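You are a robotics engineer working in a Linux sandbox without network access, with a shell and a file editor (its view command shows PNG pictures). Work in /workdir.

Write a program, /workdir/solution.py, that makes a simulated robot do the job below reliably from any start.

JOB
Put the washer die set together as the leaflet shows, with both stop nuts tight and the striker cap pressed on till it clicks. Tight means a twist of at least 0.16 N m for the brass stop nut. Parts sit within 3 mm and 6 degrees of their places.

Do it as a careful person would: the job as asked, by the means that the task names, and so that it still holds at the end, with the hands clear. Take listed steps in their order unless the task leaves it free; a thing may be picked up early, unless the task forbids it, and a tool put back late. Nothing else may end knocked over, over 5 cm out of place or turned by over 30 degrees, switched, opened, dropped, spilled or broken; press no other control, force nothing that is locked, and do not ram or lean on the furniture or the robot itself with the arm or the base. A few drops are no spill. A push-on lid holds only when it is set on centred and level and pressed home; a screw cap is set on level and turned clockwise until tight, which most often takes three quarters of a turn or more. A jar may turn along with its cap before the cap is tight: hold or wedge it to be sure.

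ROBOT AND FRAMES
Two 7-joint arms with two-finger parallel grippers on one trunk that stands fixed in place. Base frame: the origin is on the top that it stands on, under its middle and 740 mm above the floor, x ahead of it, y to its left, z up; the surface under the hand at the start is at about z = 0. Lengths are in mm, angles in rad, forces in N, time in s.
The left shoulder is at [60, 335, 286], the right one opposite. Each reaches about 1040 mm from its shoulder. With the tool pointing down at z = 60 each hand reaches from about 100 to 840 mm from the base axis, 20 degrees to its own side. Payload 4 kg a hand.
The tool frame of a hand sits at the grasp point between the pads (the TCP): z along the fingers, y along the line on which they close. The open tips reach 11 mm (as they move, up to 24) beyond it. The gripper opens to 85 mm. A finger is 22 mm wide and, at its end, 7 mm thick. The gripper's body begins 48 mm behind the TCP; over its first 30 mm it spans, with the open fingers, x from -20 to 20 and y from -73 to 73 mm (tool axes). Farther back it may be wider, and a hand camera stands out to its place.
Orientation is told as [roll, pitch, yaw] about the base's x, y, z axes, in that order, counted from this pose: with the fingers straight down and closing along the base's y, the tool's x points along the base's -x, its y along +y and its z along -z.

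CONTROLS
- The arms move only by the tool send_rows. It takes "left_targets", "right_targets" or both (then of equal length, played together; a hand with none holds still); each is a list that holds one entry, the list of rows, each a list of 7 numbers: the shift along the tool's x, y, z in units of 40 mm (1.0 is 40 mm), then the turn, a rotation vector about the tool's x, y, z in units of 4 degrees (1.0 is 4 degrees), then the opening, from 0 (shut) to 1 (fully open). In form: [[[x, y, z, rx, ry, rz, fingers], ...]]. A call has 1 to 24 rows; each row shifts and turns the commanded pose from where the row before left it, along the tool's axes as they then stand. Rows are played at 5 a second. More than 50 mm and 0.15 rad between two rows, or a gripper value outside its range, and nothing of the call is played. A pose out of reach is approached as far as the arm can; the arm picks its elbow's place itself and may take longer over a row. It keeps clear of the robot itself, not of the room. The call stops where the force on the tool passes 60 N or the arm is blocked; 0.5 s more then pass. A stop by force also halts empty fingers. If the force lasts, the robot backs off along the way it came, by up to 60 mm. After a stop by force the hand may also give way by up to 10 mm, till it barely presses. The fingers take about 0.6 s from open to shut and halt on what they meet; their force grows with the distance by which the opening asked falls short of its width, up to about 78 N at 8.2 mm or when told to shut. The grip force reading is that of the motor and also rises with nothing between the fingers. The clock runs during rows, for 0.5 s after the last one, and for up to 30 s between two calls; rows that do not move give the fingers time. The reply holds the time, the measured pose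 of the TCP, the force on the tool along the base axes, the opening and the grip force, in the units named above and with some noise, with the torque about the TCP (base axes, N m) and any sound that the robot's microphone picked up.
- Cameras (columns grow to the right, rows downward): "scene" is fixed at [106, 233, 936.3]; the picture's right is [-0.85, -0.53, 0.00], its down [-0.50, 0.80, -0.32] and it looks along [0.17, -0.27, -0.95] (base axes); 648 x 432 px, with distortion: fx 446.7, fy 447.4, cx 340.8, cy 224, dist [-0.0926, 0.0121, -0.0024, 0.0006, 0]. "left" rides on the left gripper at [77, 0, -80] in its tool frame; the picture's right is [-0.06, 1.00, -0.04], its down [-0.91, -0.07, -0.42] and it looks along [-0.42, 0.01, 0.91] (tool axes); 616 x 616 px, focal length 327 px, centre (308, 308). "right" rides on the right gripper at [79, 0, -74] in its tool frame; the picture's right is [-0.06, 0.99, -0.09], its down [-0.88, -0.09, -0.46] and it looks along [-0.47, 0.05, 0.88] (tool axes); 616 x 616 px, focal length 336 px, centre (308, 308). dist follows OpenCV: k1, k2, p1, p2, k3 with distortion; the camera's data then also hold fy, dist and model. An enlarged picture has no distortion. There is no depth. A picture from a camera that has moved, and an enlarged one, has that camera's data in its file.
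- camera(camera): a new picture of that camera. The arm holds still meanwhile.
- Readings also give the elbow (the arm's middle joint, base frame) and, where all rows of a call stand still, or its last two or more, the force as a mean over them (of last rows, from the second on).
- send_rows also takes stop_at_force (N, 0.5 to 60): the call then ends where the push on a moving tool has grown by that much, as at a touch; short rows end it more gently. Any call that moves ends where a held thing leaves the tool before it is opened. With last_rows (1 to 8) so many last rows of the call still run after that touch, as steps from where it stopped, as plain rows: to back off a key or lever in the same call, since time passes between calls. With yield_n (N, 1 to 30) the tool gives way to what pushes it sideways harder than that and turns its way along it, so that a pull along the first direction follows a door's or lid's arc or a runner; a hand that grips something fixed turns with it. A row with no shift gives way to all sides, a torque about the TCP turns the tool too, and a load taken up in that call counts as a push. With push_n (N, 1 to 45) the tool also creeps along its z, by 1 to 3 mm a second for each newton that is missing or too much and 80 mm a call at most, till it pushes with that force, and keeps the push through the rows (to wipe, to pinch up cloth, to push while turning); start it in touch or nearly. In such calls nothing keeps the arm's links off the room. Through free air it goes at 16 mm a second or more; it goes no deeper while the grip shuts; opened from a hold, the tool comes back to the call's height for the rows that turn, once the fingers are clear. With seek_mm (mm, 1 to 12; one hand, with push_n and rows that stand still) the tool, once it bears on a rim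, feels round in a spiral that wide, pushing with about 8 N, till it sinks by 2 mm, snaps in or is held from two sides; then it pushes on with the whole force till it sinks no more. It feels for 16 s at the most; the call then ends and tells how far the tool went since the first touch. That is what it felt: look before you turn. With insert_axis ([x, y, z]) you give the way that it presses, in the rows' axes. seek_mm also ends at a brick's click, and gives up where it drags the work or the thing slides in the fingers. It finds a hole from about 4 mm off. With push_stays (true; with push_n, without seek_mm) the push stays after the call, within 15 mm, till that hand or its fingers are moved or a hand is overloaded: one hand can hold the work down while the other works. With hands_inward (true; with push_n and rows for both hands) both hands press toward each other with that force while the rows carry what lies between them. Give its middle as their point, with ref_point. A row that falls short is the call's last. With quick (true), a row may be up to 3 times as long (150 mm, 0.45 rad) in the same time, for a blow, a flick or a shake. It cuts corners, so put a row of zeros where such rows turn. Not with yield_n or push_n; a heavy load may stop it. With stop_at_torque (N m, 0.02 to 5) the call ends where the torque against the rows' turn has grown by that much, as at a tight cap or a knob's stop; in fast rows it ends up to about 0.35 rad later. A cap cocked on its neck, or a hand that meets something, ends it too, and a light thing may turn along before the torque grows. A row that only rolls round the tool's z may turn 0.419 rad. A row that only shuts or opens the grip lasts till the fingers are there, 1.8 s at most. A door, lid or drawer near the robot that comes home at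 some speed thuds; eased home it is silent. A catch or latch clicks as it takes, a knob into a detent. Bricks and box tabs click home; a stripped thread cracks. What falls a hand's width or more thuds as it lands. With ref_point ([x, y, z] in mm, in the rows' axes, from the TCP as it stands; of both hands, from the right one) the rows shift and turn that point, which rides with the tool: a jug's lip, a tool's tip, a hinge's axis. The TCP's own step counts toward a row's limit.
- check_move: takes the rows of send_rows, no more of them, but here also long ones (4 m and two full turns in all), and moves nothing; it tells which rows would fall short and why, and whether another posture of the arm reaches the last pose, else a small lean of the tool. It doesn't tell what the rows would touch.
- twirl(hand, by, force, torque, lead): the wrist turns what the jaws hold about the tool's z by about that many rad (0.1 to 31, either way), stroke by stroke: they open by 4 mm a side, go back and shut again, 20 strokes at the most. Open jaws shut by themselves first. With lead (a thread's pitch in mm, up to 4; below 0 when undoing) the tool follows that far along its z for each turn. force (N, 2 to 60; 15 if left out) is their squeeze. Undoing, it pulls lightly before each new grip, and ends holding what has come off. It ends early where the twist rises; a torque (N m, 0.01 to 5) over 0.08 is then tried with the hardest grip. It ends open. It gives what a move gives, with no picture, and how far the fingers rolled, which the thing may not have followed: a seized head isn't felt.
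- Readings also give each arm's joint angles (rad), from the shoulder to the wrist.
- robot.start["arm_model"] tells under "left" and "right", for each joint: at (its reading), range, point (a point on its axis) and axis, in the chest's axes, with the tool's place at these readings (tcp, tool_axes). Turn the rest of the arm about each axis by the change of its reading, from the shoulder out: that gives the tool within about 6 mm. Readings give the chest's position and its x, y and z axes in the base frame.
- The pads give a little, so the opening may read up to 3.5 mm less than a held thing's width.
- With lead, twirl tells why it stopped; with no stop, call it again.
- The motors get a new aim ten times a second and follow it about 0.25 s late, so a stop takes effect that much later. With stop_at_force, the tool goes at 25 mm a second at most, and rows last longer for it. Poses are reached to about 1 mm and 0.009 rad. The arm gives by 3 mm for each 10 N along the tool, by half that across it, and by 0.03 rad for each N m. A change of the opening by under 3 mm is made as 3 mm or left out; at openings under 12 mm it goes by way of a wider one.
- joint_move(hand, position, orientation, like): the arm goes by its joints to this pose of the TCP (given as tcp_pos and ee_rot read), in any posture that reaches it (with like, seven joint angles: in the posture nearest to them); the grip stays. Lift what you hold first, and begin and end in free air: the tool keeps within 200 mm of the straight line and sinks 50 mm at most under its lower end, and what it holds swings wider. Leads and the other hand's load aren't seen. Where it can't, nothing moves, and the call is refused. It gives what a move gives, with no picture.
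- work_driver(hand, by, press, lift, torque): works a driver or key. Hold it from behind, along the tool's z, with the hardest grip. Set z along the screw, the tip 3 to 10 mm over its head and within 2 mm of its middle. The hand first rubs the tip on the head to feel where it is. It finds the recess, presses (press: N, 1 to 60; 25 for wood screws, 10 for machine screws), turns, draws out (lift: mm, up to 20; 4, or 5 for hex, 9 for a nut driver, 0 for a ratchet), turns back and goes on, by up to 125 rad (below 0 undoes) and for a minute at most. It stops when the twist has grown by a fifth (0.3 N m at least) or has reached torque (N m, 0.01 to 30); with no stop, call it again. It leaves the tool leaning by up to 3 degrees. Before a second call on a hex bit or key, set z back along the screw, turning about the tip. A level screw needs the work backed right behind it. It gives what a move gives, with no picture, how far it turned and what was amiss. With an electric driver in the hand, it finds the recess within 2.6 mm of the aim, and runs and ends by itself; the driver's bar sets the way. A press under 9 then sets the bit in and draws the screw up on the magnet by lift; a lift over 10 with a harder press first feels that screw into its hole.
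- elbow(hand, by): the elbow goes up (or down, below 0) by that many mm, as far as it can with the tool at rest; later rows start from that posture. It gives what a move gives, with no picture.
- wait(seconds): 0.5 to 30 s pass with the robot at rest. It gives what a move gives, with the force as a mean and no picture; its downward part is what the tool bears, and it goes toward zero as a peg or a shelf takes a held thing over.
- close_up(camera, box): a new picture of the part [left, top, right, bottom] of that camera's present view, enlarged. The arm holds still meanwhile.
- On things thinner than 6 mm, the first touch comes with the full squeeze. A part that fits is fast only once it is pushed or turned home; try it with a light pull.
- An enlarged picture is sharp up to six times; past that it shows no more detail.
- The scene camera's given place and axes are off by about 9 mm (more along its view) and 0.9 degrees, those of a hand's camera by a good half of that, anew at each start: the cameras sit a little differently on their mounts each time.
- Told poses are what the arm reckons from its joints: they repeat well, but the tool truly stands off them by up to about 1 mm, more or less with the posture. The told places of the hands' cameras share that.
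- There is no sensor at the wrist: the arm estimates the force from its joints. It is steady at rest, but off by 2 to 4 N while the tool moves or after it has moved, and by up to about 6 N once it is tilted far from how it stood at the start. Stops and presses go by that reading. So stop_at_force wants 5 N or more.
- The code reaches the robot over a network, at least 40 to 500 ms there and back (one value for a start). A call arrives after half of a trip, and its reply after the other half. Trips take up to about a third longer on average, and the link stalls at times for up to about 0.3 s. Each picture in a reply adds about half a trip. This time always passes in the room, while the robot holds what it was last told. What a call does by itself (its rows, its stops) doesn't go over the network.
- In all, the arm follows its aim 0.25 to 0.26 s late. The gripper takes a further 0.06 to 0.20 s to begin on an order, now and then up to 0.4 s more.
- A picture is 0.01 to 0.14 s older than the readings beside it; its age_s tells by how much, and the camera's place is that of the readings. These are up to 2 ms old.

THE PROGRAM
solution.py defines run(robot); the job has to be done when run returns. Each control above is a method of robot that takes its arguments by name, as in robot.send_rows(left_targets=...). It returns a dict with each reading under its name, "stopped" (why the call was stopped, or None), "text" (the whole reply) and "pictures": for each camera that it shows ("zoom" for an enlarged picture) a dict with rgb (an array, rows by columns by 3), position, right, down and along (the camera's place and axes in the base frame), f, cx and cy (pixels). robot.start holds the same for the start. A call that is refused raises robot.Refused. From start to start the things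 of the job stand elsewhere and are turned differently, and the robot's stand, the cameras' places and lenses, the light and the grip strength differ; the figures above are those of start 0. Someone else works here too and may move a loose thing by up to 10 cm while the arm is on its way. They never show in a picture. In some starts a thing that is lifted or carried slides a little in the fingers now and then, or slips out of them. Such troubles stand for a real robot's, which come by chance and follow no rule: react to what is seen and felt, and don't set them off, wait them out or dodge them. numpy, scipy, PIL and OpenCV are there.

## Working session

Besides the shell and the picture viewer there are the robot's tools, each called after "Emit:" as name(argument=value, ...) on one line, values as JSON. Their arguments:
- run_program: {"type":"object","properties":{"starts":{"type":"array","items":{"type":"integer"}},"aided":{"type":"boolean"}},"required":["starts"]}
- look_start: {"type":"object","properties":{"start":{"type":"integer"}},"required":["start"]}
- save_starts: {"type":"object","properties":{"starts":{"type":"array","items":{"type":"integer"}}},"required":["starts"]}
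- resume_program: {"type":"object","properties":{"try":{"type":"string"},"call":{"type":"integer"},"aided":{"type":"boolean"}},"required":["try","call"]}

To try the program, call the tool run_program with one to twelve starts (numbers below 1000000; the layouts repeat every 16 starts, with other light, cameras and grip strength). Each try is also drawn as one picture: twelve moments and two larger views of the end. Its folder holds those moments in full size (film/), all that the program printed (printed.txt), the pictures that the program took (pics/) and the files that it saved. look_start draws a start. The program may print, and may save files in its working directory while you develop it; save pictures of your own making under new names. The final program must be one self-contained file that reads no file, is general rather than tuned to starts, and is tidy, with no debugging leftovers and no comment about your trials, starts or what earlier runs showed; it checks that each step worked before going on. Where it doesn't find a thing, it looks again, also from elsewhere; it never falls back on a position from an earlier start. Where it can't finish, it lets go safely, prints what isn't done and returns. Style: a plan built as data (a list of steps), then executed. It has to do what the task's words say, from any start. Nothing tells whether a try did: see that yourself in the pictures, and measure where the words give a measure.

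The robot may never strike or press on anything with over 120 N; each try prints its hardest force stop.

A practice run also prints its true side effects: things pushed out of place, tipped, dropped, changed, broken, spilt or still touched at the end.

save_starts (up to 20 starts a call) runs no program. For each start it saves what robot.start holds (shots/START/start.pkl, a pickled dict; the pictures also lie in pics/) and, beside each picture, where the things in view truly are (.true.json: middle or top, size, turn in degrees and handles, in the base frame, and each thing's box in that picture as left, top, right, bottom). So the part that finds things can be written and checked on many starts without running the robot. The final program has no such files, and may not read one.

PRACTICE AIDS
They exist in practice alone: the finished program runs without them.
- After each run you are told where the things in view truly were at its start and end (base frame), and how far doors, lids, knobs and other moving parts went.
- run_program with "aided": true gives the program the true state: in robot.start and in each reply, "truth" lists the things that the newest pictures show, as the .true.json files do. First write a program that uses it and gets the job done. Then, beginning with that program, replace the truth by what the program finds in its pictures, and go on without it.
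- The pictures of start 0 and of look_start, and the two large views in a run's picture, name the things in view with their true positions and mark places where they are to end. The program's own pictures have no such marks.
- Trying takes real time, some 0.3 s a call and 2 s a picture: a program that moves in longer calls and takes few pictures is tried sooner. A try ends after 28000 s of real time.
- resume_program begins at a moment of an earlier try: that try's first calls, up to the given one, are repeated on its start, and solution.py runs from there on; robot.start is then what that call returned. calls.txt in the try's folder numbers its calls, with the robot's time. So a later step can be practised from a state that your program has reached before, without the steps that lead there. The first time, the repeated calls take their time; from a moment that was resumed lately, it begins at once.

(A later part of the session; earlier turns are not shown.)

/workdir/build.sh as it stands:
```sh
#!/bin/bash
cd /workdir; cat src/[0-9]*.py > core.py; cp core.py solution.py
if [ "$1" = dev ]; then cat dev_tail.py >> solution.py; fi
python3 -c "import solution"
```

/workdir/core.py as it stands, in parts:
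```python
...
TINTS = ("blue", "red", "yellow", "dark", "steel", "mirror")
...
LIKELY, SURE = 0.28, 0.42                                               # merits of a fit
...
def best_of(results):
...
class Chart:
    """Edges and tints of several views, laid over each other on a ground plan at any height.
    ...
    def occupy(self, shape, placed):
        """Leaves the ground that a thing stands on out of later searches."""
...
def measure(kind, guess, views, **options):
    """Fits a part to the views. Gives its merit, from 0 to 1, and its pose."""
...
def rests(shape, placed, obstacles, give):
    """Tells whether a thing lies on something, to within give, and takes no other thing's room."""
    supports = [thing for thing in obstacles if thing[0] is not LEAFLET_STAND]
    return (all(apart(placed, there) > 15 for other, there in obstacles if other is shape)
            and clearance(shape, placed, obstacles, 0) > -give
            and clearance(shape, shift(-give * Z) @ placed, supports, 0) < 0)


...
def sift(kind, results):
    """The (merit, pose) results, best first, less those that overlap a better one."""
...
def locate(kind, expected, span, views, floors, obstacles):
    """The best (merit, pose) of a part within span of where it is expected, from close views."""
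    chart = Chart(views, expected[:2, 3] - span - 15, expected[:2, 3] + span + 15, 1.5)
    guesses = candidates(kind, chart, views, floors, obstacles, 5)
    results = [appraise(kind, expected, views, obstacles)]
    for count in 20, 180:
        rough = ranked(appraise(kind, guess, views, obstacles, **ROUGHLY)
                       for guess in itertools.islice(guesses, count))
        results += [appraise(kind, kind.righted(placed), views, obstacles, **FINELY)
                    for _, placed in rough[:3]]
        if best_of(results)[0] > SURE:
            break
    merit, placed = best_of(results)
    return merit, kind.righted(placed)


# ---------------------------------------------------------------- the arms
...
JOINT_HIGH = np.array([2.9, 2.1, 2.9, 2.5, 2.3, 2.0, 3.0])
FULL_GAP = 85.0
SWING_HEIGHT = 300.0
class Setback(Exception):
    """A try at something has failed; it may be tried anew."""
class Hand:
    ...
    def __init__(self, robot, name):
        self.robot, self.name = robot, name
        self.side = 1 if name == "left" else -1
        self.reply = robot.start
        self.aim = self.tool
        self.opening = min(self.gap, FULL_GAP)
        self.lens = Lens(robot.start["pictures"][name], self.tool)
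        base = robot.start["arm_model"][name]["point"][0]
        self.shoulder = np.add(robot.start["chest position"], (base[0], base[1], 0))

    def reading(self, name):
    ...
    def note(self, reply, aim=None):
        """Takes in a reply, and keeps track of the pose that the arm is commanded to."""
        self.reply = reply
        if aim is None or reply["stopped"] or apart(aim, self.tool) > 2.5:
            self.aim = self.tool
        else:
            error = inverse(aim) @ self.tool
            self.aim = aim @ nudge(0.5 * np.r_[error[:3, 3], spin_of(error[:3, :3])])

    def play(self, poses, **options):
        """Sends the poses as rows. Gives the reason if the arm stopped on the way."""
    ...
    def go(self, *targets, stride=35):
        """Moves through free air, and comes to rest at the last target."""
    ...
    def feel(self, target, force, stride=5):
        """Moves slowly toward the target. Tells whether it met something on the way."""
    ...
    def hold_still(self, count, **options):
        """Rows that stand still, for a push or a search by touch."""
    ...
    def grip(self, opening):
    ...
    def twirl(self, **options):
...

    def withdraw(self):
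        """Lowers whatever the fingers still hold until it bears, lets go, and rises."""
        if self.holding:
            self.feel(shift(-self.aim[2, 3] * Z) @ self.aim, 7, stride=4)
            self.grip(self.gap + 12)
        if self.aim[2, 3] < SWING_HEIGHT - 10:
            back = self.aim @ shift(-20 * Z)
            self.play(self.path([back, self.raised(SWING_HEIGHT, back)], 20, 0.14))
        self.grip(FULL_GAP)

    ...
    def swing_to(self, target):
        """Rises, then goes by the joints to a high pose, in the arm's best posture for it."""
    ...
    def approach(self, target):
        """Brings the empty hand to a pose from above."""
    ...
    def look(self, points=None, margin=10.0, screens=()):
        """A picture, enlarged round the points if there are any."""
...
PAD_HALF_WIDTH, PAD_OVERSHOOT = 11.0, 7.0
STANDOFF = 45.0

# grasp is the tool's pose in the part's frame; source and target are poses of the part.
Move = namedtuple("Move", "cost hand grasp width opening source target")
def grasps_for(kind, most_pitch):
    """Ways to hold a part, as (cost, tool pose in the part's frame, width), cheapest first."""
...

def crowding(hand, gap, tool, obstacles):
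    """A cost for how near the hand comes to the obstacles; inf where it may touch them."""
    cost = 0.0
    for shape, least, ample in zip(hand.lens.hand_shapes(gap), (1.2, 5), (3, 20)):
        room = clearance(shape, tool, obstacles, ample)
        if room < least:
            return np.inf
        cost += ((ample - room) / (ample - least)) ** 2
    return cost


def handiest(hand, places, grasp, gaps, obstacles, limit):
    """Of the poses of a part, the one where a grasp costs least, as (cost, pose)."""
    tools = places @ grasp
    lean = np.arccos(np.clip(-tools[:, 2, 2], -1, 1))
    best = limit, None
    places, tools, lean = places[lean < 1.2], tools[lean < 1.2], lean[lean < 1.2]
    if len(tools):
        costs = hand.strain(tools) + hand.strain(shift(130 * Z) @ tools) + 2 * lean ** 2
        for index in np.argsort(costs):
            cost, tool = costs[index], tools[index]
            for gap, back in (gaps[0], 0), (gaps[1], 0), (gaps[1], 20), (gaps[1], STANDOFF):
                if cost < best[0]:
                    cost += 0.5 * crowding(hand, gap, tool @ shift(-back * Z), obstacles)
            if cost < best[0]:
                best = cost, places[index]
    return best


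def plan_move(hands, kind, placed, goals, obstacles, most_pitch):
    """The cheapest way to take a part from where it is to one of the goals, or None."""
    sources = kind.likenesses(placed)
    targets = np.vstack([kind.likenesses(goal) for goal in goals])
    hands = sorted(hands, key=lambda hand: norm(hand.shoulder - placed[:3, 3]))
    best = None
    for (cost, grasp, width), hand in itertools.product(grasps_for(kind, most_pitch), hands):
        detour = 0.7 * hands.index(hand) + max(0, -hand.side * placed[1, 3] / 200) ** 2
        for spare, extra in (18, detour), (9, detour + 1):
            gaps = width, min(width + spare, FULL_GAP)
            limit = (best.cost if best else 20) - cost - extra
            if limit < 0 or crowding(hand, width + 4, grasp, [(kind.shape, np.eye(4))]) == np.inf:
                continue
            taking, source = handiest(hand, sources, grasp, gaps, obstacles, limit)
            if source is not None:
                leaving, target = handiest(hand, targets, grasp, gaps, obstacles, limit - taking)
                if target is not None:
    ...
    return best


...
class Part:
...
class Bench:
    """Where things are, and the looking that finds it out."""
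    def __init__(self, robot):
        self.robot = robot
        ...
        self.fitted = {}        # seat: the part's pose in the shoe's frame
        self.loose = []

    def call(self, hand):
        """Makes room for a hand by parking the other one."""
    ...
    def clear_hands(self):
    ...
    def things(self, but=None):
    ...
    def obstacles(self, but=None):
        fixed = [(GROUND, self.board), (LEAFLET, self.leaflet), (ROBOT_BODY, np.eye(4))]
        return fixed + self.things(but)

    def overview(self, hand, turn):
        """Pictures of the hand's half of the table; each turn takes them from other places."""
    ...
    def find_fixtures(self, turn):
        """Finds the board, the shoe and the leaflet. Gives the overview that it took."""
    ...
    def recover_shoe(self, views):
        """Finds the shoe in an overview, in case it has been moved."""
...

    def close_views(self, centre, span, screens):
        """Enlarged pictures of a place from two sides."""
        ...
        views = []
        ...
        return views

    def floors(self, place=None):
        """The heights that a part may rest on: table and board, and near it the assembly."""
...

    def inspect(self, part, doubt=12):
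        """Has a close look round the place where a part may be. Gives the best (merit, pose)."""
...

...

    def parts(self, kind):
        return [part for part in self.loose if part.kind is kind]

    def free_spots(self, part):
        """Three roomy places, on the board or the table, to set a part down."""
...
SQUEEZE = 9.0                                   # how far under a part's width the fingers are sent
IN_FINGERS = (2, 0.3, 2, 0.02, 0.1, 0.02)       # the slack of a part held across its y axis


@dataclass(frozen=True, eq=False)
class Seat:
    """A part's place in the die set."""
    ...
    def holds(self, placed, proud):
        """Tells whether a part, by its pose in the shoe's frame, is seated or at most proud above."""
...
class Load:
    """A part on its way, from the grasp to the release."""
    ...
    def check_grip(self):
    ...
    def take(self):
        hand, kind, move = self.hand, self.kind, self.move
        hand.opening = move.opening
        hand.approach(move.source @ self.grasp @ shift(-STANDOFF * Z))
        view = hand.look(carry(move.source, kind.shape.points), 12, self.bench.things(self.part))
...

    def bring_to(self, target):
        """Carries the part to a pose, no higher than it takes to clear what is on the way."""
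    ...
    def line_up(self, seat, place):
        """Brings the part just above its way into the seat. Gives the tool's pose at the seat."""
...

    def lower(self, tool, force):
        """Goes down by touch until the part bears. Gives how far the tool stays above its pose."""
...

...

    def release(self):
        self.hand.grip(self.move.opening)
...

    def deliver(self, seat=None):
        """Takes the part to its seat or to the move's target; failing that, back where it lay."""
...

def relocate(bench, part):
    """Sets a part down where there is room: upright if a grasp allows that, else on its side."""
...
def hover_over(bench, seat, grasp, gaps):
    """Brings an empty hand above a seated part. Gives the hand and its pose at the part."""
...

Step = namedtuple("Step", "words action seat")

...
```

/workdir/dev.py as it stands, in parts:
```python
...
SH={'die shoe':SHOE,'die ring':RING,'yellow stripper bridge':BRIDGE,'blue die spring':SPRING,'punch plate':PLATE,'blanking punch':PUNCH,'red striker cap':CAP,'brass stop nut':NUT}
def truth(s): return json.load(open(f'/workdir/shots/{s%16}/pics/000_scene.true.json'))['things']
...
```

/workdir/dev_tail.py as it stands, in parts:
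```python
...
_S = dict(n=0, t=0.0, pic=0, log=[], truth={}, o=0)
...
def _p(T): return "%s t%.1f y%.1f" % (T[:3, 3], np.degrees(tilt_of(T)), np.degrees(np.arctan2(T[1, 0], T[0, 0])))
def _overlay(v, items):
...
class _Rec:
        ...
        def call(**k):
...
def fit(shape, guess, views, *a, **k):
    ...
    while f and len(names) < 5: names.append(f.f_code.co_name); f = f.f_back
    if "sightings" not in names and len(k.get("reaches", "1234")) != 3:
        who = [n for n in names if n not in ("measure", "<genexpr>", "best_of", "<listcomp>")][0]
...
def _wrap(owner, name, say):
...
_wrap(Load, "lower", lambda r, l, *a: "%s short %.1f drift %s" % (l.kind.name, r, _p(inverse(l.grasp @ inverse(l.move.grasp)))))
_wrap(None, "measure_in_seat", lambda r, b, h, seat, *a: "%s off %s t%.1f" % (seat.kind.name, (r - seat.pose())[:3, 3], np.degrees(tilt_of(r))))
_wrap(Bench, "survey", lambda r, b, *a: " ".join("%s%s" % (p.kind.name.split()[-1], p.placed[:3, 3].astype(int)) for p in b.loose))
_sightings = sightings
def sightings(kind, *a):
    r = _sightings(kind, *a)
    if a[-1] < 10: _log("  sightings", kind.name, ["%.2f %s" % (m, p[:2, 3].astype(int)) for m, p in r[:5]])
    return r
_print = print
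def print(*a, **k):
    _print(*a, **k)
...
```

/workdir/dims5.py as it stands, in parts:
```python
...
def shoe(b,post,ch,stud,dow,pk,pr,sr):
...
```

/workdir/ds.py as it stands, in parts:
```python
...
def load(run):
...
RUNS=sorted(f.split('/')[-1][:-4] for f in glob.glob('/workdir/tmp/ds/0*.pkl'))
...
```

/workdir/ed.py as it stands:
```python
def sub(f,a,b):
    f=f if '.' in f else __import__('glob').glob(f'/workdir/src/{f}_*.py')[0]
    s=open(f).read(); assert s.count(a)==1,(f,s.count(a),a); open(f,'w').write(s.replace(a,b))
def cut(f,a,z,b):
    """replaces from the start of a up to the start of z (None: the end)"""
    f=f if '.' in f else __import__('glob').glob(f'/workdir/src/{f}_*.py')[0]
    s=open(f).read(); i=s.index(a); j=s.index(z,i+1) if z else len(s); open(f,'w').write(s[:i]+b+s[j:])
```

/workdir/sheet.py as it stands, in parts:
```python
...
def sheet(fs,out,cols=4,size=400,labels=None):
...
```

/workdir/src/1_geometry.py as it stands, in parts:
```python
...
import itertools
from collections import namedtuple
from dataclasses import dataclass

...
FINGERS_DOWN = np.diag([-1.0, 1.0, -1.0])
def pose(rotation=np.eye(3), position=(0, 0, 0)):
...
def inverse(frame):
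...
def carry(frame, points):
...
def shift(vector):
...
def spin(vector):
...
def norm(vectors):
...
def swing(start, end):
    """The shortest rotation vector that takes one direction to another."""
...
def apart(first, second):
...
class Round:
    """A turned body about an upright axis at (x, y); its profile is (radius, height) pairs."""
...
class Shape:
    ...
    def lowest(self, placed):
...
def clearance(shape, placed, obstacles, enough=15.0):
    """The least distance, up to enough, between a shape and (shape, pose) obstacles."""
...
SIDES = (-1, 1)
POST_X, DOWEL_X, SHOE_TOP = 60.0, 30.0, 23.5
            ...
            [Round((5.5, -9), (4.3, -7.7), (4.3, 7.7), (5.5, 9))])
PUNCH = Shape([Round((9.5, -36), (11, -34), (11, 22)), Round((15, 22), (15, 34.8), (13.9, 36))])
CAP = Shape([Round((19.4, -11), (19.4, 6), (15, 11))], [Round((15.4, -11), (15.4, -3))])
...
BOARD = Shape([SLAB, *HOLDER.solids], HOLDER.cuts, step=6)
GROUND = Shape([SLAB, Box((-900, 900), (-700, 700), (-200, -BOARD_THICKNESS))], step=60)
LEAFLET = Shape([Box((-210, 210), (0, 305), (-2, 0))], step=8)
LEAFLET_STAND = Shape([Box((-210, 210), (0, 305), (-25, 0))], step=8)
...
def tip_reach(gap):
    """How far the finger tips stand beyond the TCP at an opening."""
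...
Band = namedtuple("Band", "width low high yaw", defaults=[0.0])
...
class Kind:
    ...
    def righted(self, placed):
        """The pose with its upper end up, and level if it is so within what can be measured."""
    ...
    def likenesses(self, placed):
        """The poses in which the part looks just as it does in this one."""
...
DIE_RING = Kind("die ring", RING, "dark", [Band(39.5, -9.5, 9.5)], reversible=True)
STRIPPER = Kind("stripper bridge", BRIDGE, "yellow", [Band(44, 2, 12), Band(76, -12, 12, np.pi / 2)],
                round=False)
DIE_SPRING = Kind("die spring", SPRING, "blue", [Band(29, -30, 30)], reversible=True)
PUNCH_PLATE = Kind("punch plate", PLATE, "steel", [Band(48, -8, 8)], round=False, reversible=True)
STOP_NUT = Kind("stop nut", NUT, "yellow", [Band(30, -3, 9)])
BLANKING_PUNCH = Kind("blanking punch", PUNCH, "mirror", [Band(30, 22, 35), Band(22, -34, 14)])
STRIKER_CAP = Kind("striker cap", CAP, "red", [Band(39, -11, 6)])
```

```bash
cd /workdir && python3 - <<'E'
from ed import *
# ---- search
sub('3',"            and clearance(shape, shift(-give * Z) @ placed, supports, 0) < 0)","            and clearance(shape, shift((1 - give) * Z) @ placed, supports, 1) < 1)")
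sub('3',"""    merit, placed = best_of(results)
    return merit, kind.righted(placed)
""","""    merit, placed = best_of(results)
    air = clearance(kind.shape, placed, obstacles)
    return merit, shift((np.clip(air, -1, 1) - air) * Z) @ kind.righted(placed)
""")
# ---- arm
sub('4',"        self.opening = min(self.gap, FULL_GAP)\n","        self.opening = min(self.gap, FULL_GAP)\n        self.sounds = \"\"\n")
sub('4',"        self.reply = reply\n        if aim","        self.reply = reply\n        self.sounds += str(reply.get(\"heard\", \"\"))\n        if aim")
sub('4',"    def withdraw(self):",'''    def tighten(self, opening, torque):
        """Grips, and rolls slowly clockwise. Tells whether the torque stopped it twice running."""
        stops, clear = 0, self.opening
        if self.side * self.reading("joint angles")[6] > JOINT_HIGH[6] - 1.2:
            self.go(self.aim @ pose(spin(-1.2 * Z)))
        self.grip(opening)
        for _ in range(4):
            if stops < 2:
                stopped = self.play([self.aim @ pose(spin(0.014 * row * Z)) for row in range(1, 25)],
                                    stop_at_torque=torque)
                stops = stops + 1 if stopped and "torque" in stopped else 0
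        self.grip(clear)
        return stops == 2

    def withdraw(self):''')
# ---- grasps
sub('5','''def crowding(''','''def end_grasps(kind):
    """Ways to hold a round part, that lies on its side, by its two ends."""
    length = np.ptp(kind.shape.points[:, 2])
    grasp = pose(spin(np.pi / 2 * X)) @ shift((2 - tip_reach(length)) * Z)
    return [(6, grasp, length)] if kind.round else []


def crowding(''')
cut('5',"def plan_move(",None,'''def plan_move(hands, kind, placed, goals, obstacles, grasps):
    """The cheapest way to take a part from where it is to one of the goals, or None."""
    sources = kind.likenesses(placed)
    targets = np.vstack([kind.likenesses(goal) for goal in goals])
    hands = sorted(hands, key=lambda hand: norm(hand.shoulder - placed[:3, 3]))
    best = None
    for (cost, grasp, width), hand in itertools.product(grasps, hands):
        cost += 0.7 * hands.index(hand) + max(0, -hand.side * placed[1, 3] / 200) ** 2
        for spare, extra in (18, 0), (9, 1), (5, 3):
            gaps = width, min(width + spare, FULL_GAP)
            limit = (best.cost if best else MOST_COST) - cost - extra
            if limit < 0 or crowding(hand, width + 4, grasp, [(kind.shape, np.eye(4))]) == np.inf:
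                continue
            taking, source = handiest(hand, sources, grasp, gaps, obstacles, limit)
            if source is not None:
                leaving, target = handiest(hand, targets, grasp, gaps, obstacles, limit - taking)
                if target is not None:
                    best = Move(cost + extra + taking + leaving, hand, grasp, *gaps, source, target)
    return best
''')
sub('5',"STANDOFF = 45.0\n","STANDOFF, MOST_COST = 45.0, 20.0\n")
sub('5',"gaps, obstacles, limit):","gaps, obstacles, limit=MOST_COST):")
# ---- bench
sub('6',"fixed = [(GROUND, self.board), (LEAFLET, self.leaflet),","fixed = [(GROUND, self.board), (LEAFLET_STAND, self.leaflet),")
cut('6',"    def close_views(","    def floors(",'''    def nearest_hand(self, place):
        return self.call(min(self.hands, key=lambda hand: norm(hand.shoulder - place)))

    def close_views(self, centre, span, screens):
        """Enlarged pictures of a place from two sides."""
        hand, views = self.nearest_hand(centre), []
        for side in SIDES:
            x, y = centre[0] + 60 + 30 * side, centre[1] + 90 * side * hand.side
            reached = np.clip(x, 300, 500)
            rotation = spin(0.3 * hand.side * Z) @ spin((0.15 + (reached - x) / 500) * Y)
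            hand.swing_to(pose(rotation @ FINGERS_DOWN, (reached, y, SWING_HEIGHT)))
            views.append(hand.look(centre + span * np.array([X, -X, Y, -Y]), 0, screens))
        return views

''')
cut('6',"    def inspect(","    def parts(",'''    def inspect(self, part, doubt=18):
        """Has a close look round the place where a part may be. Gives the best (merit, pose)."""
        centre, span = part.placed[:3, 3], part.kind.shape.radius + doubt
        views = self.close_views(centre, span, self.things(part))
        return locate(part.kind, part.placed, span, views, self.floors(centre), self.obstacles(part))

    def confirm(self, kind, places, count):
        """Inspects (pose, doubt) places until count parts are sure. Keeps the best as loose parts."""
        found = []
        for guess, doubt in places:
            sure = [placed for merit, placed in found if merit > SURE]
            if len(sure) < count and all(apart(guess, placed) > 25 for placed in sure):
                found = sift(kind, [*found, self.inspect(Part(kind, guess), doubt)])
        self.loose += [Part(kind, placed) for merit, placed in found[:count] if merit > LIKELY]

    def survey(self, seats, turn):
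        """Finds the parts that these seats wait for. In later turns it takes nothing on trust."""
        if self.leaflet is None:
            views = self.find_fixtures(turn)
        else:
            views = [view for hand in self.hands for view in self.overview(hand, turn)]
            self.recover_shoe(views)
        self.loose, middle = [], self.board[1, 3]
        chart = Chart(views, (40, middle - 480), (660, middle + 480), 2,
                      [(BOARD, self.board), (LEAFLET, self.leaflet)])
        for kind in sorted({seat.kind for seat in seats},
                           key=lambda kind: (TINTS.index(kind.tint), -kind.shape.radius)):
            for thing in (LEAFLET, self.leaflet), *self.things():
                chart.occupy(*thing)
            homes = [self.shoe @ seat.pose(seat.proud) for seat in seats if seat.kind is kind]
            found = sightings(kind, chart, views, self.floors(), self.obstacles())
            bar = max([SURE if turn < 2 else 1] + [merit + 0.15 for merit, _ in found[len(homes):]])
            plain = [Part(kind, placed) for merit, placed in found if merit > bar]
            self.loose += plain
            places = [*((placed, 25) for _, placed in found[len(plain):4]),
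                      *((home, 18) for home in homes),
                      *((self.shoe @ shift((45 * side, 0, 50)), 50) for side in SIDES)]
            self.confirm(kind, places, len(homes) - len(plain))

''')
# ---- job
cut('7',"def relocate(","Step = namedtuple",'''def hover_over(hand, kind, placed, grasp, gaps, obstacles):
    """Brings an empty hand above a part. Gives the tool's pose at the part."""
    _, place = handiest(hand, kind.likenesses(placed), grasp, gaps, obstacles)
    if place is None:
        raise Setback(f"the fingers cannot get at the {kind.name}")
    hand.opening = gaps[1]
    hand.approach(place @ grasp @ shift(-STANDOFF * Z))
    return place @ grasp


def drag_clear(bench, part):
    """Draws a hemmed-in part toward more room, with the finger tips pressed lightly on its top."""
    kind, obstacles = part.kind, bench.obstacles(part)
    others = [thing for thing in obstacles if thing[0] is not GROUND]

    def worth(way):
        if any(clearance(kind.shape, shift(share * way + 3 * Z) @ part.placed, obstacles) < -1.5
               for share in (0.33, 0.67, 1)):
            return -np.inf
        return clearance(kind.shape, shift(way) @ part.placed, others, 30) - 0.1 * norm(way)

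    way = max((spin(turn * np.pi / 8 * Z) @ X * length for turn in range(16) for length in (25, 45)),
              key=worth)
    heading = np.arctan2(part.placed[1, 0], part.placed[0, 0])
    top = pose(spin(heading * Z), part.placed[:3, 3])
    top[2, 3] = carry(part.placed, kind.shape.points)[:, 2].max()
    hand = bench.nearest_hand(top[:3, 3])
    tool = hover_over(hand, kind, top, pose(FINGERS_DOWN, tip_reach(14) * Z), (14, 14), obstacles)
    if hand.feel(shift(-15 * Z) @ tool, 7, stride=2.5):
        hand.feel(shift(way) @ hand.aim, 25, stride=3)
    hand.go(shift(STANDOFF * Z) @ hand.aim, stride=15)
    part.placed = shift(0.7 * way) @ part.placed


def relocate(bench, part):
    """Sets a part down where there is room: upright, else on its side, else upside down."""
    kind, spots = part.kind, bench.free_spots(part)
    grasps = grasps_for(kind, 180) + end_grasps(kind)
    for tilt in 0, np.pi / 2, np.pi:
        on_side = tilt == np.pi / 2
        axes = [X, Y] if on_side and not kind.round else [X]
        yaws = np.arange(8) * np.pi / 4 if on_side or not kind.round else [0]
        rotations = [spin(yaw * Z) @ spin(tilt * axis) for axis in axes for yaw in yaws]
        goals = [pose(rotation, spot - kind.shape.lowest(pose(rotation)) * Z)
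                 for rotation in rotations for spot in spots]
        move = plan_move(bench.hands, kind, part.placed, goals, bench.obstacles(part), grasps)
        if move:
            Load(bench, part, move).deliver()
            part.placed = move.target
            return
    drag_clear(bench, part)


def check_seat(bench, hand, seat, proud):
    """Looks whether a part is in its seat, or at most proud above it, and notes the answer."""
    kind, expected = seat.kind, seat.pose(proud)
    bench.fitted.pop(seat, None)
    screens = bench.things()
    view = hand.look(carry(bench.shoe @ expected, kind.shape.points), 15, screens)
    merit, placed = measure(kind, bench.shoe @ expected, [view], slack=IN_SEAT)
    if merit < LIKELY or not seat.holds(inverse(bench.shoe) @ kind.righted(placed), proud):
        raise Setback(f"the {kind.name} is not to be seen in its seat")
    bench.fitted[seat] = expected


# ---------------------------------------------------------------- the steps

THREAD_PITCH, RUNNING_TWIST, TIGHT_TWIST, PRESS_FORCE = 1.25, 0.08, 0.4, 45


def fit_part(bench, seat):
    """Fetches a part, by way of a better place if it lies awkwardly, and seats it."""
    kind, goal = seat.kind, bench.shoe @ seat.pose()
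    if not bench.parts(kind):
        raise Setback(f"no {kind.name} was found")
    part = min(bench.parts(kind), key=lambda part: apart(part.placed, goal))
    for _ in range(4):
        merit, placed = bench.inspect(part)
        if merit < LIKELY:
            raise Setback(f"the {kind.name} is not where it was")
        part.placed = placed
        if seat.holds(inverse(bench.shoe) @ placed, seat.proud):
            bench.loose.remove(part)
            bench.fitted[seat] = seat.pose(seat.proud)
            return
        move = plan_move(bench.hands, kind, placed, [goal], bench.obstacles(part),
                         grasps_for(kind, seat.pitch))
        if move:
            Load(bench, part, move).deliver(seat)
            bench.loose.remove(part)
            check_seat(bench, move.hand, seat, seat.proud)
            return
        relocate(bench, part)
    raise Setback(f"the {kind.name} still lies awkwardly")


def reach_seated(bench, seat, grasp, gaps):
    """Brings the nearer hand above a seated part. Gives the hand and its pose at the part."""
    placed = bench.shoe @ bench.fitted[seat]
    hand = bench.call(min(bench.hands, key=lambda hand: apart(hand.tool, placed)))
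    obstacles = [thing for thing in bench.obstacles() if thing[0] is not seat.kind.shape]
    return hand, hover_over(hand, seat.kind, placed, grasp, gaps, obstacles)


def screw_tight(bench, seat):
    """Runs a nut lightly down its stud, turns it tight, and sees that it is down."""
    _, grasp, width = grasps_for(seat.kind, 0)[0]
    hand, _ = reach_seated(bench, seat, grasp, (width, width + 18))
    raised, twist = seat.proud, RUNNING_TWIST
    for _ in range(8):
        middle = (bench.shoe @ seat.pose(raised) @ grasp)[:3, 3]
        upright = spin(swing(hand.aim[:3, 2], -Z)) @ hand.aim[:3, :3]
        if hand.feel(pose(upright, middle), 10):
            raise Setback("the fingers met something on their way to the nut")
        hand.twirl(by=31, force=20, torque=twist, lead=THREAD_PITCH)
        raised = max(0, raised - hand.reply["fingers rolled"] * THREAD_PITCH / (2 * np.pi))
        if hand.reply["stopped"]:
            if hand.tighten(width - SQUEEZE, TIGHT_TWIST):
                break
            twist = min(2 * twist, TIGHT_TWIST)
    else:
        del bench.fitted[seat]
        raise Setback("the nut does not come tight")
    hand.go(shift(STANDOFF * Z) @ hand.aim, stride=15)
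    check_seat(bench, hand, seat, 0)
    bench.fastened.add(seat)


def press_home(bench, seat):
    """Presses on the cap with the shut fingers, listens for the click and sees that it is down."""
    grasp = pose(FINGERS_DOWN, (seat.kind.shape.points[:, 2].max() + tip_reach(0)) * Z)
    hand, tool = reach_seated(bench, seat, grasp, (0, 0))
    if hand.feel(shift(-10 * Z) @ tool, 7, stride=3):
        hand.hold_still(15, push_n=PRESS_FORCE)
    hand.go(shift(STANDOFF * Z) @ tool, stride=10)
    hand.grip(FULL_GAP)
    check_seat(bench, hand, seat, 0)
    if "snap" not in hand.sounds and "click" not in hand.sounds:
        raise Setback("the cap has not clicked")
    bench.fastened.add(seat)


''')
cut('7',"Step = namedtuple",None,'''@dataclass(frozen=True)
class Step:
    words: str
    action: Callable
    seat: Seat

    def is_done(self, bench):
        return self.seat in (bench.fitted if self.action is fit_part else bench.fastened)


RING_SEAT = Seat(DIE_RING, 0, 25, travel=10, pitch=30)
BRIDGE_SEAT = Seat(STRIPPER, 0, 36, travel=30, pitch=30)
SPRING_SEATS = [Seat(DIE_SPRING, side * POST_X, 54, travel=93, pitch=60) for side in SIDES]
PLATE_SEAT = Seat(PUNCH_PLATE, 0, 92, travel=33, pitch=30)
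NUT_SEATS = [Seat(STOP_NUT, side * POST_X, 109.5, travel=16, pitch=30, proud=8) for side in SIDES]
PUNCH_SEAT = Seat(BLANKING_PUNCH, 0, 79, travel=58, pitch=45)
CAP_SEAT = Seat(STRIKER_CAP, 0, 119, travel=8, pitch=30, proud=2)

PLAN = [
    Step("lay the die ring in the shoe", fit_part, RING_SEAT),
    Step("set the stripper bridge on its dowels", fit_part, BRIDGE_SEAT),
    Step("slip the first spring on its post", fit_part, SPRING_SEATS[0]),
    Step("slip the second spring on its post", fit_part, SPRING_SEATS[1]),
    Step("slide the punch plate on the posts", fit_part, PLATE_SEAT),
    Step("set the first stop nut on its stud", fit_part, NUT_SEATS[0]),
    Step("screw the first stop nut tight", screw_tight, NUT_SEATS[0]),
    Step("set the second stop nut on its stud", fit_part, NUT_SEATS[1]),
    Step("screw the second stop nut tight", screw_tight, NUT_SEATS[1]),
    Step("put the punch through the plate", fit_part, PUNCH_SEAT),
    Step("set the striker cap on the punch", fit_part, CAP_SEAT),
    Step("press the striker cap home", press_home, CAP_SEAT),
]
TRIES = 8


def run(robot):
    """Works through the plan. After a setback it clears the hands, looks round and tries anew."""
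    bench, setbacks = Bench(robot), Counter()
    steps, turn = PLAN, 0
    while steps and setbacks[steps[0]] < TRIES:
        step = steps[0]
        try:
            if turn or bench.leaflet is None:
                bench.survey([due.seat for due in steps if due.action is fit_part], turn)
            step.action(bench, step.seat)
            turn = 0
        except (Setback, robot.Refused) as setback:
            print(f"{step.words}: {setback}")
            setbacks[step] += 1
            turn = setbacks[step]
            bench.clear_hands()
        steps = [step for step in PLAN if not step.is_done(bench)]
    bench.clear_hands()
    if steps:
        print("Not done: " + "; ".join(step.words for step in steps))
    else:
        print("The die set is together.")
''')
sub('7',"# the slack of a part held across its y axis\n","# the slack of a part held across its y axis\nIN_SEAT = (0.5, 0.5, 2, 0.01, 0.01, 0.01)\n")
sub('7',"        hand.opening = move.opening\n        hand.approach","        hand.opening, hand.sounds = move.opening, \"\"\n        hand.approach")
sub('6',"        self.loose = []\n\n    def call","        self.fastened = set()\n        self.loose = []\n\n    def call")
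sub('1',"from collections import namedtuple\n","from collections import Counter, namedtuple\nfrom collections.abc import Callable\n")
# ---- dev tail
d='dev_tail.py'
cut(d,'_wrap(None, "measure_in_seat"','_wrap(Bench, "survey"','_wrap(None, "drag_clear", lambda r, b, p: _p(p.placed))\n')
sub(d,"    if a[-1] < 10: _log","    _log")
sub(d,'if "sightings" not in names and len','if "appraise" not in names and len')
sub(d,"_print = print\n",'''_locate = locate
def locate(kind, e, span, views, *a):
    m, T = _locate(kind, e, span, views, *a); _S["o"] += 1
    cv2.imwrite("o%03d_n%d_%s_%.2f.jpg" % (_S["o"], _S["n"], kind.name.split()[-1], m), np.hstack([cv2.resize(_overlay(v, [(kind.shape, T)]), (616, 616)) for v in views[:2]]))
    return m, T
_print = print
''')
E
./build.sh dev; grep -h "measure_in_seat" runs/010_*/log.txt | grep "off" | grep "cap\|punch o\|nut" | sed 's/.*measure_in_seat//; s/cpu.*//; s/  */ /g' | sort | cut -c1-50 | awk '{printf "%s;", $0}' | sed 's/stop nut off//g; s/ t0.0 //g'; echo; grep -h "lower striker\|lower blank" runs/010_*/log.txt | awk '{print $5,$7}' | tr '\n' ' '
```

```text
 blanking punch off [ 0.1 -0.2 1.9]; blanking punch off [ 0.4 -0.1 1.8]; blanking punch off [-0.1 0. 2. ]; blanking punch off [-0.1 0.2 2.2]; blanking punch off [-0.2 -0.2 2.2]; blanking punch off [-0.2 0.1 2.3]; blanking punch off [0.2 0.3 2.4];  [ 0. -0. 6.8];  [ 0. 0.5 -0.4];  [ 0.1 -0.3 7.5];  [ 0.1 -0.4 0.5];  [ 0.2 -0. 0.1];  [ 0.2 -0.4 7.3];  [ 0.2 -0.5 -0.4];  [ 0.3 -0.3 -0.9];  [ 0.4 -0.1 7.3];  [ 0.7 0.8 -2.1];  [-0. -0.3 7.1];  [-0.1 -0.1 0.5];  [-0.1 -0.1 8.2];  [-0.1 -0.4 0.3];  [-0.1 -0.4 7.4];  [-0.1 -0.5 -0.5];  [-0.1 0.2 8. ];  [-0.2 -0. 0.6];  [-0.2 -0. 6.9];  [-0.2 -0. 7.5];  [-0.2 0.2 7.7];  [-0.2 0.4 0.2];  [-0.3 -0.3 -0.4];  [-0.3 0. 7.9];  [-0.3 0.2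 7.1];  [-0.4 -0.1 7.1];  [-0.4 -0.2 6.8];  [-0.5 -0.4 -7.3];  [-0.5 -0.9 -2.6];  [-0.8 -0.4 -5. ];  [-0.9 1. 1.1];  [-1.1 -0.4 -4.9];  [-1.3 -0.6 -4.6];  [-1.3 -0.7 6. ];  [0. 0.1 7.2];  [0.1 0.5 1.3];  [0.2 0. 0.4];  [0.2 0.1 0.2];  [0.2 0.1 6.5];  [0.2 0.5 7.4]; striker cap off [ 0. -0. 2.1]; striker cap off [ 0. -0.3 3.5]; striker cap off [-0. 0.2 2.5]; striker cap off [-0.1 0.7 2.8]; striker cap off [-0.5 -0.2 2.4]; striker cap off [-0.5 0.1 2.4]; striker cap off [-0.5 0.6 2.2]; striker cap off [-0.6 0.4 2.3]; striker cap off [-0.8 -0.2 3.7]; striker cap off [0.1 0.4 2.3]; striker cap off [0.1 0.6 3. ]; striker cap off [0.4 0.3 3.4]; striker cap off [0.6 0.1 2.9]; striker cap off [0.6 0.3 4.2];
punch 2.6 punch 12.4 punch 2.4 cap 3.0 punch 2.0 cap 2.2 punch 2.4 cap 3.1 punch 2.4 cap 3.8 punch 2.5 punch 12.2 punch 2.5 punch 12.4 punch 2.2 cap 3.6 punch 2.4 cap 2.3 punch 2.5 cap 2.3 
```

```bash
cd /workdir && grep -h -B1 "lower blank" runs/010_*/log.txt | grep -v "^--" | sed 's/  */ /g; s/| stopped.*//; s/drift.*//' | cut -c1-120 | paste - - | cut -c1-190; python3 - <<'E'
import cv2,glob,numpy as np,sheet
fs=[sorted(glob.glob(f'runs/010_start{s}/o*{w}.jpg'))[-1] for s,w in ((5,'seat_PUNCH'),(7,'seat_PUNCH'),(5,'look_at_PUNCH'))]
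sheet.sheet(fs,'tmp/a.jpg',3,350)
E
```

```text
[253 904s] send_rows left {'stop_at_force': 12} pos [377.8 45.1 137.5] F [-4.9, 1.5, 6.4] gap 30.0 | None | 	[253 904s] lower blanking punch short 2.6 
[254 906s] send_rows left {'stop_at_force': 30} pos [377.7 45.1 137.3] F [-1.2, -0.8, -2.1] gap 30.0 	[254 906s] lower blanking punch short 12.4 
[262 917s] send_rows left {'stop_at_force': 12} pos [377.6 45.3 137.2] F [-6.0, 3.6, 5.7] gap 30.0 | None | 	[262 917s] lower blanking punch short 2.4 
[388 1418s] send_rows right {'stop_at_force': 12} pos [358.9 23.8 138.7] F [0.1, -1.1, 7.3] gap 29.9 | None | 	[388 1418s] lower blanking punch short 2.0 
[310 1104s] send_rows left {'stop_at_force': 12} pos [402.9 29.9 138. ] F [0.0, 2.7, 7.3] gap 29.6 | None | 	[310 1104s] lower blanking punch short 2.4 
[226 962s] send_rows right {'stop_at_force': 12} pos [357. 14.2 136. ] F [-0.1, 0.4, 8.6] gap 29.6 | None | 	[226 962s] lower blanking punch short 2.4 
[597 2066s] send_rows right {'stop_at_force': 12} pos [361.6 63.5 134.5] F [-0.7, 0.3, 7.6] gap 29.7 | None | 	[597 2066s] lower blanking punch short 2.5 
[598 2069s] send_rows right {'stop_at_force': 30} pos [361.9 64.2 134.2] F [-1.9, -3.5, 32.8] gap 29.7 | None | 	[598 2069s] lower blanking punch short 12.2 
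[607 2085s] send_rows right {'stop_at_force': 12} pos [361.9 64. 134.5] F [0.8, 2.1, 6.8] gap 29.7 | None | 	[607 2085s] lower blanking punch short 2.5 
[608 2087s] send_rows right {'stop_at_force': 30} pos [362. 64.4 134.4] F [-1.0, -2.2, 33.0] gap 29.7 | None | 	[608 2087s] lower blanking punch short 12.4 
[617 2103s] send_rows right {'stop_at_force': 12} pos [362.1 63.8 134.2] F [-0.8, 1.1, 3.5] gap 29.7 | None | 	[617 2103s] lower blanking punch short 2.2 
[260 988s] send_rows left {'stop_at_force': 12} pos [382.5 56.9 138. ] F [0.2, -0.9, -0.9] gap 29.6 	[260 988s] lower blanking punch short 2.4 
[253 991s] send_rows left {'stop_at_force': 12} pos [425. 13.7 131.8] F [-4.2, 2.0, 8.6] gap 29.6 | None | 	[253 991s] lower blanking punch short 2.5 
```

View /workdir/tmp/a.jpg

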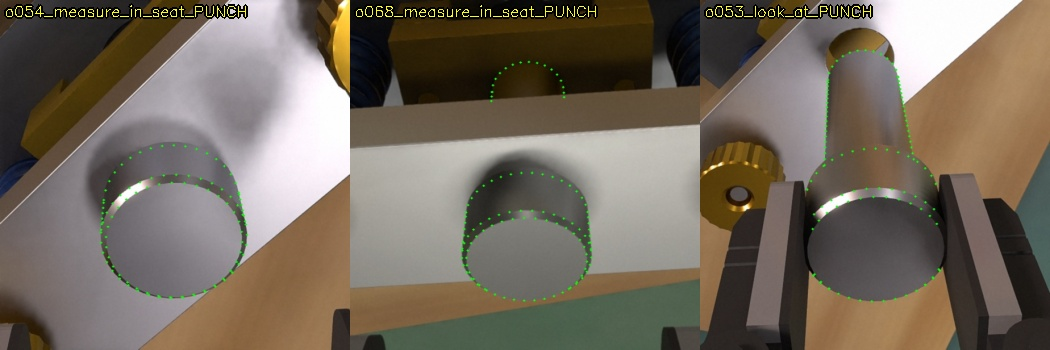

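```bash
cd /workdir && python3 - <<'E'
from ed import *
sub('1',"(11, 22)), Round((15, 22),","(11, 20)), Round((15, 20),")
sub('1',"Band(30, 22, 35), Band(22, -34, 14)","Band(30, 20, 35), Band(22, -34, 12)")
sub('7',"BLANKING_PUNCH, 0, 79, travel=58","BLANKING_PUNCH, 0, 80, travel=56")
cut('7',"    def lower(","    def release(",'''    def lower(self, tool, force, beyond):
        """Goes down by touch until the part bears. Gives how far the tool stays above its pose."""
        self.hand.feel(shift(-beyond * Z) @ tool, force, stride=2.5)
        self.check_grip()
        return self.hand.tool[2, 3] - tool[2, 3]

    def enter(self, seat):
        """Lowers the part into its seat. Where it catches, it is lifted and lined up anew."""
        place = inverse(self.bench.shoe) @ self.move.target
        for _ in range(3):
            seated = self.line_up(seat, place)
            short = self.lower(seated, 12, beyond=2)
            if seat.proud + 2.5 < short < seat.travel - 3:
                short = self.lower(seated, 30, beyond=10)
            if short < seat.proud + 2.5:
                return
        raise Setback(f"the {self.kind.name} catches {short:.0f} mm above its seat")

    def set_down(self, target):
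        self.bring_to(shift(25 * Z) @ target)
        self.lower(target @ self.grasp, 7, beyond=8)

''')
E
./build.sh dev; python3 t_loc.py PUNCH_X start11 | grep PUNCH; cat > t_over.py <<'E'
import os; os.environ['OMP_NUM_THREADS']=os.environ['OPENBLAS_NUM_THREADS']='1'
from ds import *
import sys,time,multiprocessing as mp
cv2.setNumThreads(0)
def one(run):
    cs=[c for c in load(run)[0] if not c['close']]; cs=[c for c in cs if c['views']==cs[0]['views']]; V=views(cs[0]); s=int(run.split('start')[1])
    O=dict(cs[0]['obstacles']); b=O['GROUND']; m=b[1,3]; ob=things(cs[0]['obstacles']); out=run[9:]+': '; t=time.process_time()
    ch=Chart(V,(40,m-480),(660,m+480),2,[(BOARD,b),(LEAFLET,O['LEAFLET'])]); ch.occupy(LEAFLET,O['LEAFLET'])
    for k in DIE_SPRING,STRIKER_CAP,STRIPPER,STOP_NUT,DIE_RING,PUNCH_PLATE,BLANKING_PUNCH:
        for o in ob[3:]: ch.occupy(*o)
        F=sightings(k,ch,V,cs[0]['floors'],ob); tr=[np.array(t['centre']) for t in truth(s) if SH.get(t['name']) is k.shape]
        good=[(m,T) for m,T in F if any(norm((T[:3,3]-p)[:2])<12 for p in tr)][:len(tr)]; bad=[m for m,T in F if not any(T is g[1] for g in good)]
        ob+=[(k.shape,T) for m,T in good]
        out+='%s %s%s/%.0f  '%(k.name.split()[-1][:3],','.join('%.0f'%(100*m) for m,_ in good),'!'*(len(tr)-len(good)),100*max(bad+[0]))
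    return out+'cpu %.0f'%(time.process_time()-t)
with mp.Pool(2) as p: print('\n'.join(p.map(one,[r for r in RUNS if len(sys.argv)<2 or any(r.endswith(a) or r.startswith(a) for a in sys.argv[1:])],1)))
E
timeout 500 python3 t_over.py
```

```text
010 11 51 _PUNCH 0.35 [ 522 -145    8] t77 true None was 0.21
010 11 74 _PUNCH 0.34 [ 522 -145    8] t77 true None was 0.22
('BLANKING_PUNCH', 'F') 16 [0.04 0.04 0.07 0.35] cpu 7.5
('BLANKING_PUNCH', 'T') 7 [0.51 0.52 0.56 0.63] cpu 2.4
('PUNCH_PLATE', 'T') 1 [0.69 0.69 0.69 0.69] cpu 4.9
0: spr 67,66/0  cap 52/11  bri 67/0  nut 68,65/7  rin 61/10  pla 67/14  pun 47/11  cpu 29
1: spr 70,68/2  cap 67/14  bri 67/0  nut 62,47/8  rin 60/7  pla 69/16  pun 48/9  cpu 29
11: spr 76,50/13  cap 76/14  bri 72/0  nut 66,64/18  rin 59/7  pla 71/7  pun 30/13  cpu 28
13: spr 62,38/14  cap 70/13  bri 68/8  nut 54,52/32  rin 60/22  pla 71/12  pun 51/12  cpu 27
2: spr 71,69/7  cap 80/14  bri 75/5  nut 74,70/20  rin 64/18  pla 70/10  pun 35/13  cpu 28
3: spr 62,62/8  cap 65/15  bri 68/3  nut 59,57/9  rin 57/13  pla 62/7  pun 38/9  cpu 28
4: spr 49,35/0  cap 64/13  bri 61/6  nut 52,48/6  rin 52/11  pla 50/8  pun !/29  cpu 28
5: spr 67,66/5  cap 76/14  bri 67/3  nut 67,67/10  rin 64/9  pla 70/32  pun 27/9  cpu 28
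6: spr 69,42/0  cap 78/10  bri 67/7  nut 59,48/6  rin 47/14  pla 55/4  pun 45/14  cpu 28
7: spr 62,56/0  cap 65/14  bri 66/8  nut 43,41/8  rin 55/11  pla 57/24  pun 41/11  cpu 28
8: spr 76,70/10  cap 81/14  bri 68/7  nut 73,70/7  rin 63/9  pla 72/24  pun 40/11  cpu 29
9: spr 67,49/4  cap 82/14  bri 69/0  nut 64,59/8  rin 67/9  pla 67/25  pun 56/12  cpu 28
```

```bash
cd /workdir && cat t_plan.py | head -40
```

```text
from dev import *
import time,sys,core
cal=pickle.load(open('tmp/cal7.pkl','rb'))
f=lambda T:'lean%.0f yaw%.0f at %s'%(180-np.degrees(tilt_of(T)),np.degrees(np.arctan2(-T[0,1],T[1,1])),T[:3,3].astype(int))
def say(m): return None if m is None else '%s c%.1f o%.0f w%d z%.1f p%.0f %s -> %s'%(m.hand.name,m.cost,m.opening-m.width,m.width,m.grasp[2,3],180-np.degrees(tilt_of(m.grasp)),f(m.source@m.grasp),f(m.target@m.grasp))
Load.deliver=lambda s,seat=None:print('    reloc',say(s.move)); Bench.call=lambda s,h:h
for s,kind,p in ((0,STRIKER_CAP,None),(11,BLANKING_PUNCH,None),(6,PUNCH_PLATE,None),(13,DIE_SPRING,None),(7,STOP_NUT,pose(spin(np.pi*X),(300,-100,18))),(7,STRIPPER,pose(spin(np.pi*X),(300,-100,21))),(7,DIE_RING,pose(spin(np.pi/2*X),(300,-100,29))),(7,STRIKER_CAP,pose(spin(np.pi*X),(300,-100,20)))):
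    st,L=pickle.load(open(f'runs/007_start{s}/log.pkl','rb')); R=types.SimpleNamespace(start=st)
    B=Bench(R); H=dict(zip(('left','right'),B.hands))
    H['left'].lens.correction,H['right'].lens.correction,B.board,B.shoe,B.leaflet=cal[s]
    V=[View(p,H[h].lens,g) for h,p,g in L]
    B.shoe[2,3]=B.board[2,3]=[tpose(t) for t in truth(s) if 'shoe' in t['name']][0][2,3]
    if p is None:
        t=max((t for t in truth(s) if kind.name in t['name']),key=lambda t:t['tilt'])
        m,p=best_of(measure(kind,pose(spin(np.radians(y)*Z)@spin(np.radians(t['tilt'])*X),t['centre']),V,reaches=(1.5,.8),slack=(.3,.01)) for y in range(0,360,8))
    part=Part(kind,kind.righted(p)); B.loose=[part]; seat=[x.seat for x in PLAN if x.seat.kind is kind][0]
    for k in range(4):
        t0=time.time(); m=plan_move(B.hands,kind,part.placed,[B.shoe@seat.pose()],B.obstacles(part),seat.pitch)
        print(s,kind.name,'t%.0f'%np.degrees(tilt_of(part.placed)),say(m),'%.1fs'%(time.time()-t0),flush=True)
        if m: break
        try: relocate(B,part); print('    %.1fs'%(time.time()-t0))
        except Setback as e: print(e); break
```

```bash
cd /workdir && python3 - <<'E'
from ed import *
f='t_plan.py'
sub(f,"seat.pitch)","grasps_for(kind,seat.pitch))")
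sub(f,"in ((0,STRIKER_CAP,None),","in ((0,PUNCH_PLATE,None),(7,DIE_SPRING,lambda B:B.board@pose(spin(np.pi/2*Y),(50,-145,2.5))),(7,BLANKING_PUNCH,lambda B:B.shoe@pose(spin(1.5*Y),(20,-61,13))),(7,STOP_NUT,lambda B:B.board@pose(spin(np.pi/2*Y),(50,-145,2.5))),(7,STOP_NUT,lambda B:B.board@pose(spin(np.pi/2*X),(50,-140,2.5))),(7,BLANKING_PUNCH,lambda B:B.board@pose(spin(np.pi*X),(200,-40,36))),(7,PUNCH_PLATE,lambda B:B.shoe@shift((0,72,8))),(0,STRIKER_CAP,None),")
sub(f,"    if p is None:","    if callable(p): p=p(B)\n    if p is None:")
sub(f,"for s,kind,p in","def nodrag(b,p): raise Setback('DRAG')\ncore.drag_clear=nodrag\nfor s,kind,p in")
sub(f,"; print('    %.1fs'%(time.time()-t0))","")
sub(f,"print(e); break","print(e,'%.0fs'%(time.time()-t0)); break")
E
python3 t_plan.py | cut -c1-150
```

```text
0 punch plate t0 None 0.7s
DRAG 6s
7 die spring t90 None 1.0s
    reloc right c6.1 o18 w60 z-0.0 p90 lean15 yaw5 at [217  -9  27] -> lean0 yaw45 at [249 208  40]
7 die spring t90 left c5.3 o18 w29 z31.0 p60 lean30 yaw-45 at [271 186  37] -> lean60 yaw-109 at [387 132  93] 0.9s
7 blanking punch t86 None 0.6s
    reloc left c6.3 o13 w72 z-0.0 p90 lean4 yaw176 at [315  44  35] -> lean0 yaw-180 at [ 293 -133   37]
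7 blanking punch t90 right c6.5 o18 w30 z44.4 p30 lean60 yaw-90 at [ 293 -178   32] -> lean30 yaw-19 at [370  62 133] 0.3s
7 stop nut t90 None 0.2s
    reloc right c6.2 o18 w18 z-0.0 p90 lean15 yaw-175 at [218  -9  32] -> lean0 yaw-180 at [235 192  45]
7 stop nut t90 left c5.9 o18 w30 z18.4 p30 lean60 yaw-90 at [235 174  31] -> lean30 yaw-154 at [389 122 136] 0.2s
7 stop nut t90 None 0.3s
    reloc right c3.5 o18 w30 z7.0 p90 lean0 yaw-175 at [210 -10  28] -> lean0 yaw-90 at [235 185  39]
7 stop nut t90 left c5.9 o18 w30 z18.4 p30 lean60 yaw-90 at [235 174  31] -> lean30 yaw-154 at [389 122 136] 0.2s
7 blanking punch t180 None 0.2s
    reloc right c6.9 o18 w30 z12.0 p120 lean60 yaw-55 at [ 338 -162   32] -> lean30 yaw-90 at [ 439 -268   26]
7 blanking punch t90 right c4.7 o18 w30 z43.6 p45 lean45 yaw-90 at [ 439 -300   23] -> lean45 yaw-19 at [367  63 132] 0.2s
7 punch plate t0 None 0.4s
DRAG 4s
0 striker cap t21 right c1.4 o18 w39 z8.3 p15 lean6 yaw6 at [499 -77  26] -> lean15 yaw-172 at [359 -18 139] 0.4s
11 blanking punch t82 None 0.4s
    reloc right c3.3 o18 w30 z33.0 p90 lean8 yaw-2 at [ 550 -145   28] -> lean0 yaw-90 at [445  95  35]
11 blanking punch t90 None 0.5s
    reloc left c5.8 o18 w30 z43.0 p60 lean30 yaw-90 at [445  85  33] -> lean60 yaw-105 at [448 142  82]
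11 blanking punch t0 left c1.0 o18 w30 z45.5 p0 lean0 yaw-105 at [445 128  85] -> lean0 yaw-3 at [394 -64 129] 0.0s
6 punch plate t24 left c4.2 o18 w48 z20.1 p15 lean28 yaw-170 at [225 310  31] -> lean15 yaw90 at [361  60 119] 0.2s
13 die spring t89 left c5.2 o18 w29 z31.6 p45 lean46 yaw-6 at [141 244  20] -> lean45 yaw24 at [356  35  91] 0.7s
7 stop nut t180 None 0.1s
    reloc right c7.3 o18 w30 z-15.0 p120 lean60 yaw-30 at [ 312 -107   32] -> lean30 yaw135 at [ 434 -253   25]
7 stop nut t90 None 0.1s
    reloc right c4.0 o18 w30 z-5.7 p105 lean15 yaw135 at [ 427 -247   27] -> lean15 yaw-90 at [ 475 -323   27]
7 stop nut t90 right c5.0 o18 w30 z18.4 p30 lean60 yaw-90 at [ 475 -347   19] -> lean30 yaw146 at [389 114 136] 0.1s
7 stripper bridge t180 None 0.2s
    reloc right c10.6 o9 w76 z-13.6 p150 lean30 yaw-90 at [300 -96  34] -> lean60 yaw-45 at [ 303 -143   34]
7 stripper bridge t90 None 0.3s
    reloc right c6.7 o9 w76 z14.2 p45 lean45 yaw-45 at [ 283 -123   36] -> lean45 yaw-45 at [ 297 -137   35]
7 stripper bridge t0 right c1.8 o18 w44 z20.7 p15 lean15 yaw-135 at [ 296 -130   41] -> lean15 yaw-94 at [378  63  65] 0.1s
7 die ring t90 None 0.4s
    reloc right c5.5 o18 w39 z17.0 p60 lean33 yaw-90 at [296 -83  42] -> lean60 yaw-60 at [ 430 -254   24]
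7 die ring t0 right c1.7 o18 w39 z23.1 p0 lean0 yaw-90 at [ 423 -243   31] -> lean0 yaw-124 at [378  59  57] 1.0s
7 striker cap t180 None 0.1s
    reloc right c6.8 o18 w39 z-18.5 p120 lean60 yaw-30 at [ 311 -106   38] -> lean30 yaw-90 at [ 277 -101   41]
7 striker cap t90 None 0.1s
    reloc right c6.7 o18 w39 z13.5 p60 lean33 yaw90 at [ 280 -133   41] -> lean60 yaw-60 at [ 400 -257   21]
7 striker cap t0 right c1.2 o18 w39 z15.6 p0 lean0 yaw-60 at [ 393 -245   23] -> lean0 yaw-94 at [378  59 143] 0.1s
```

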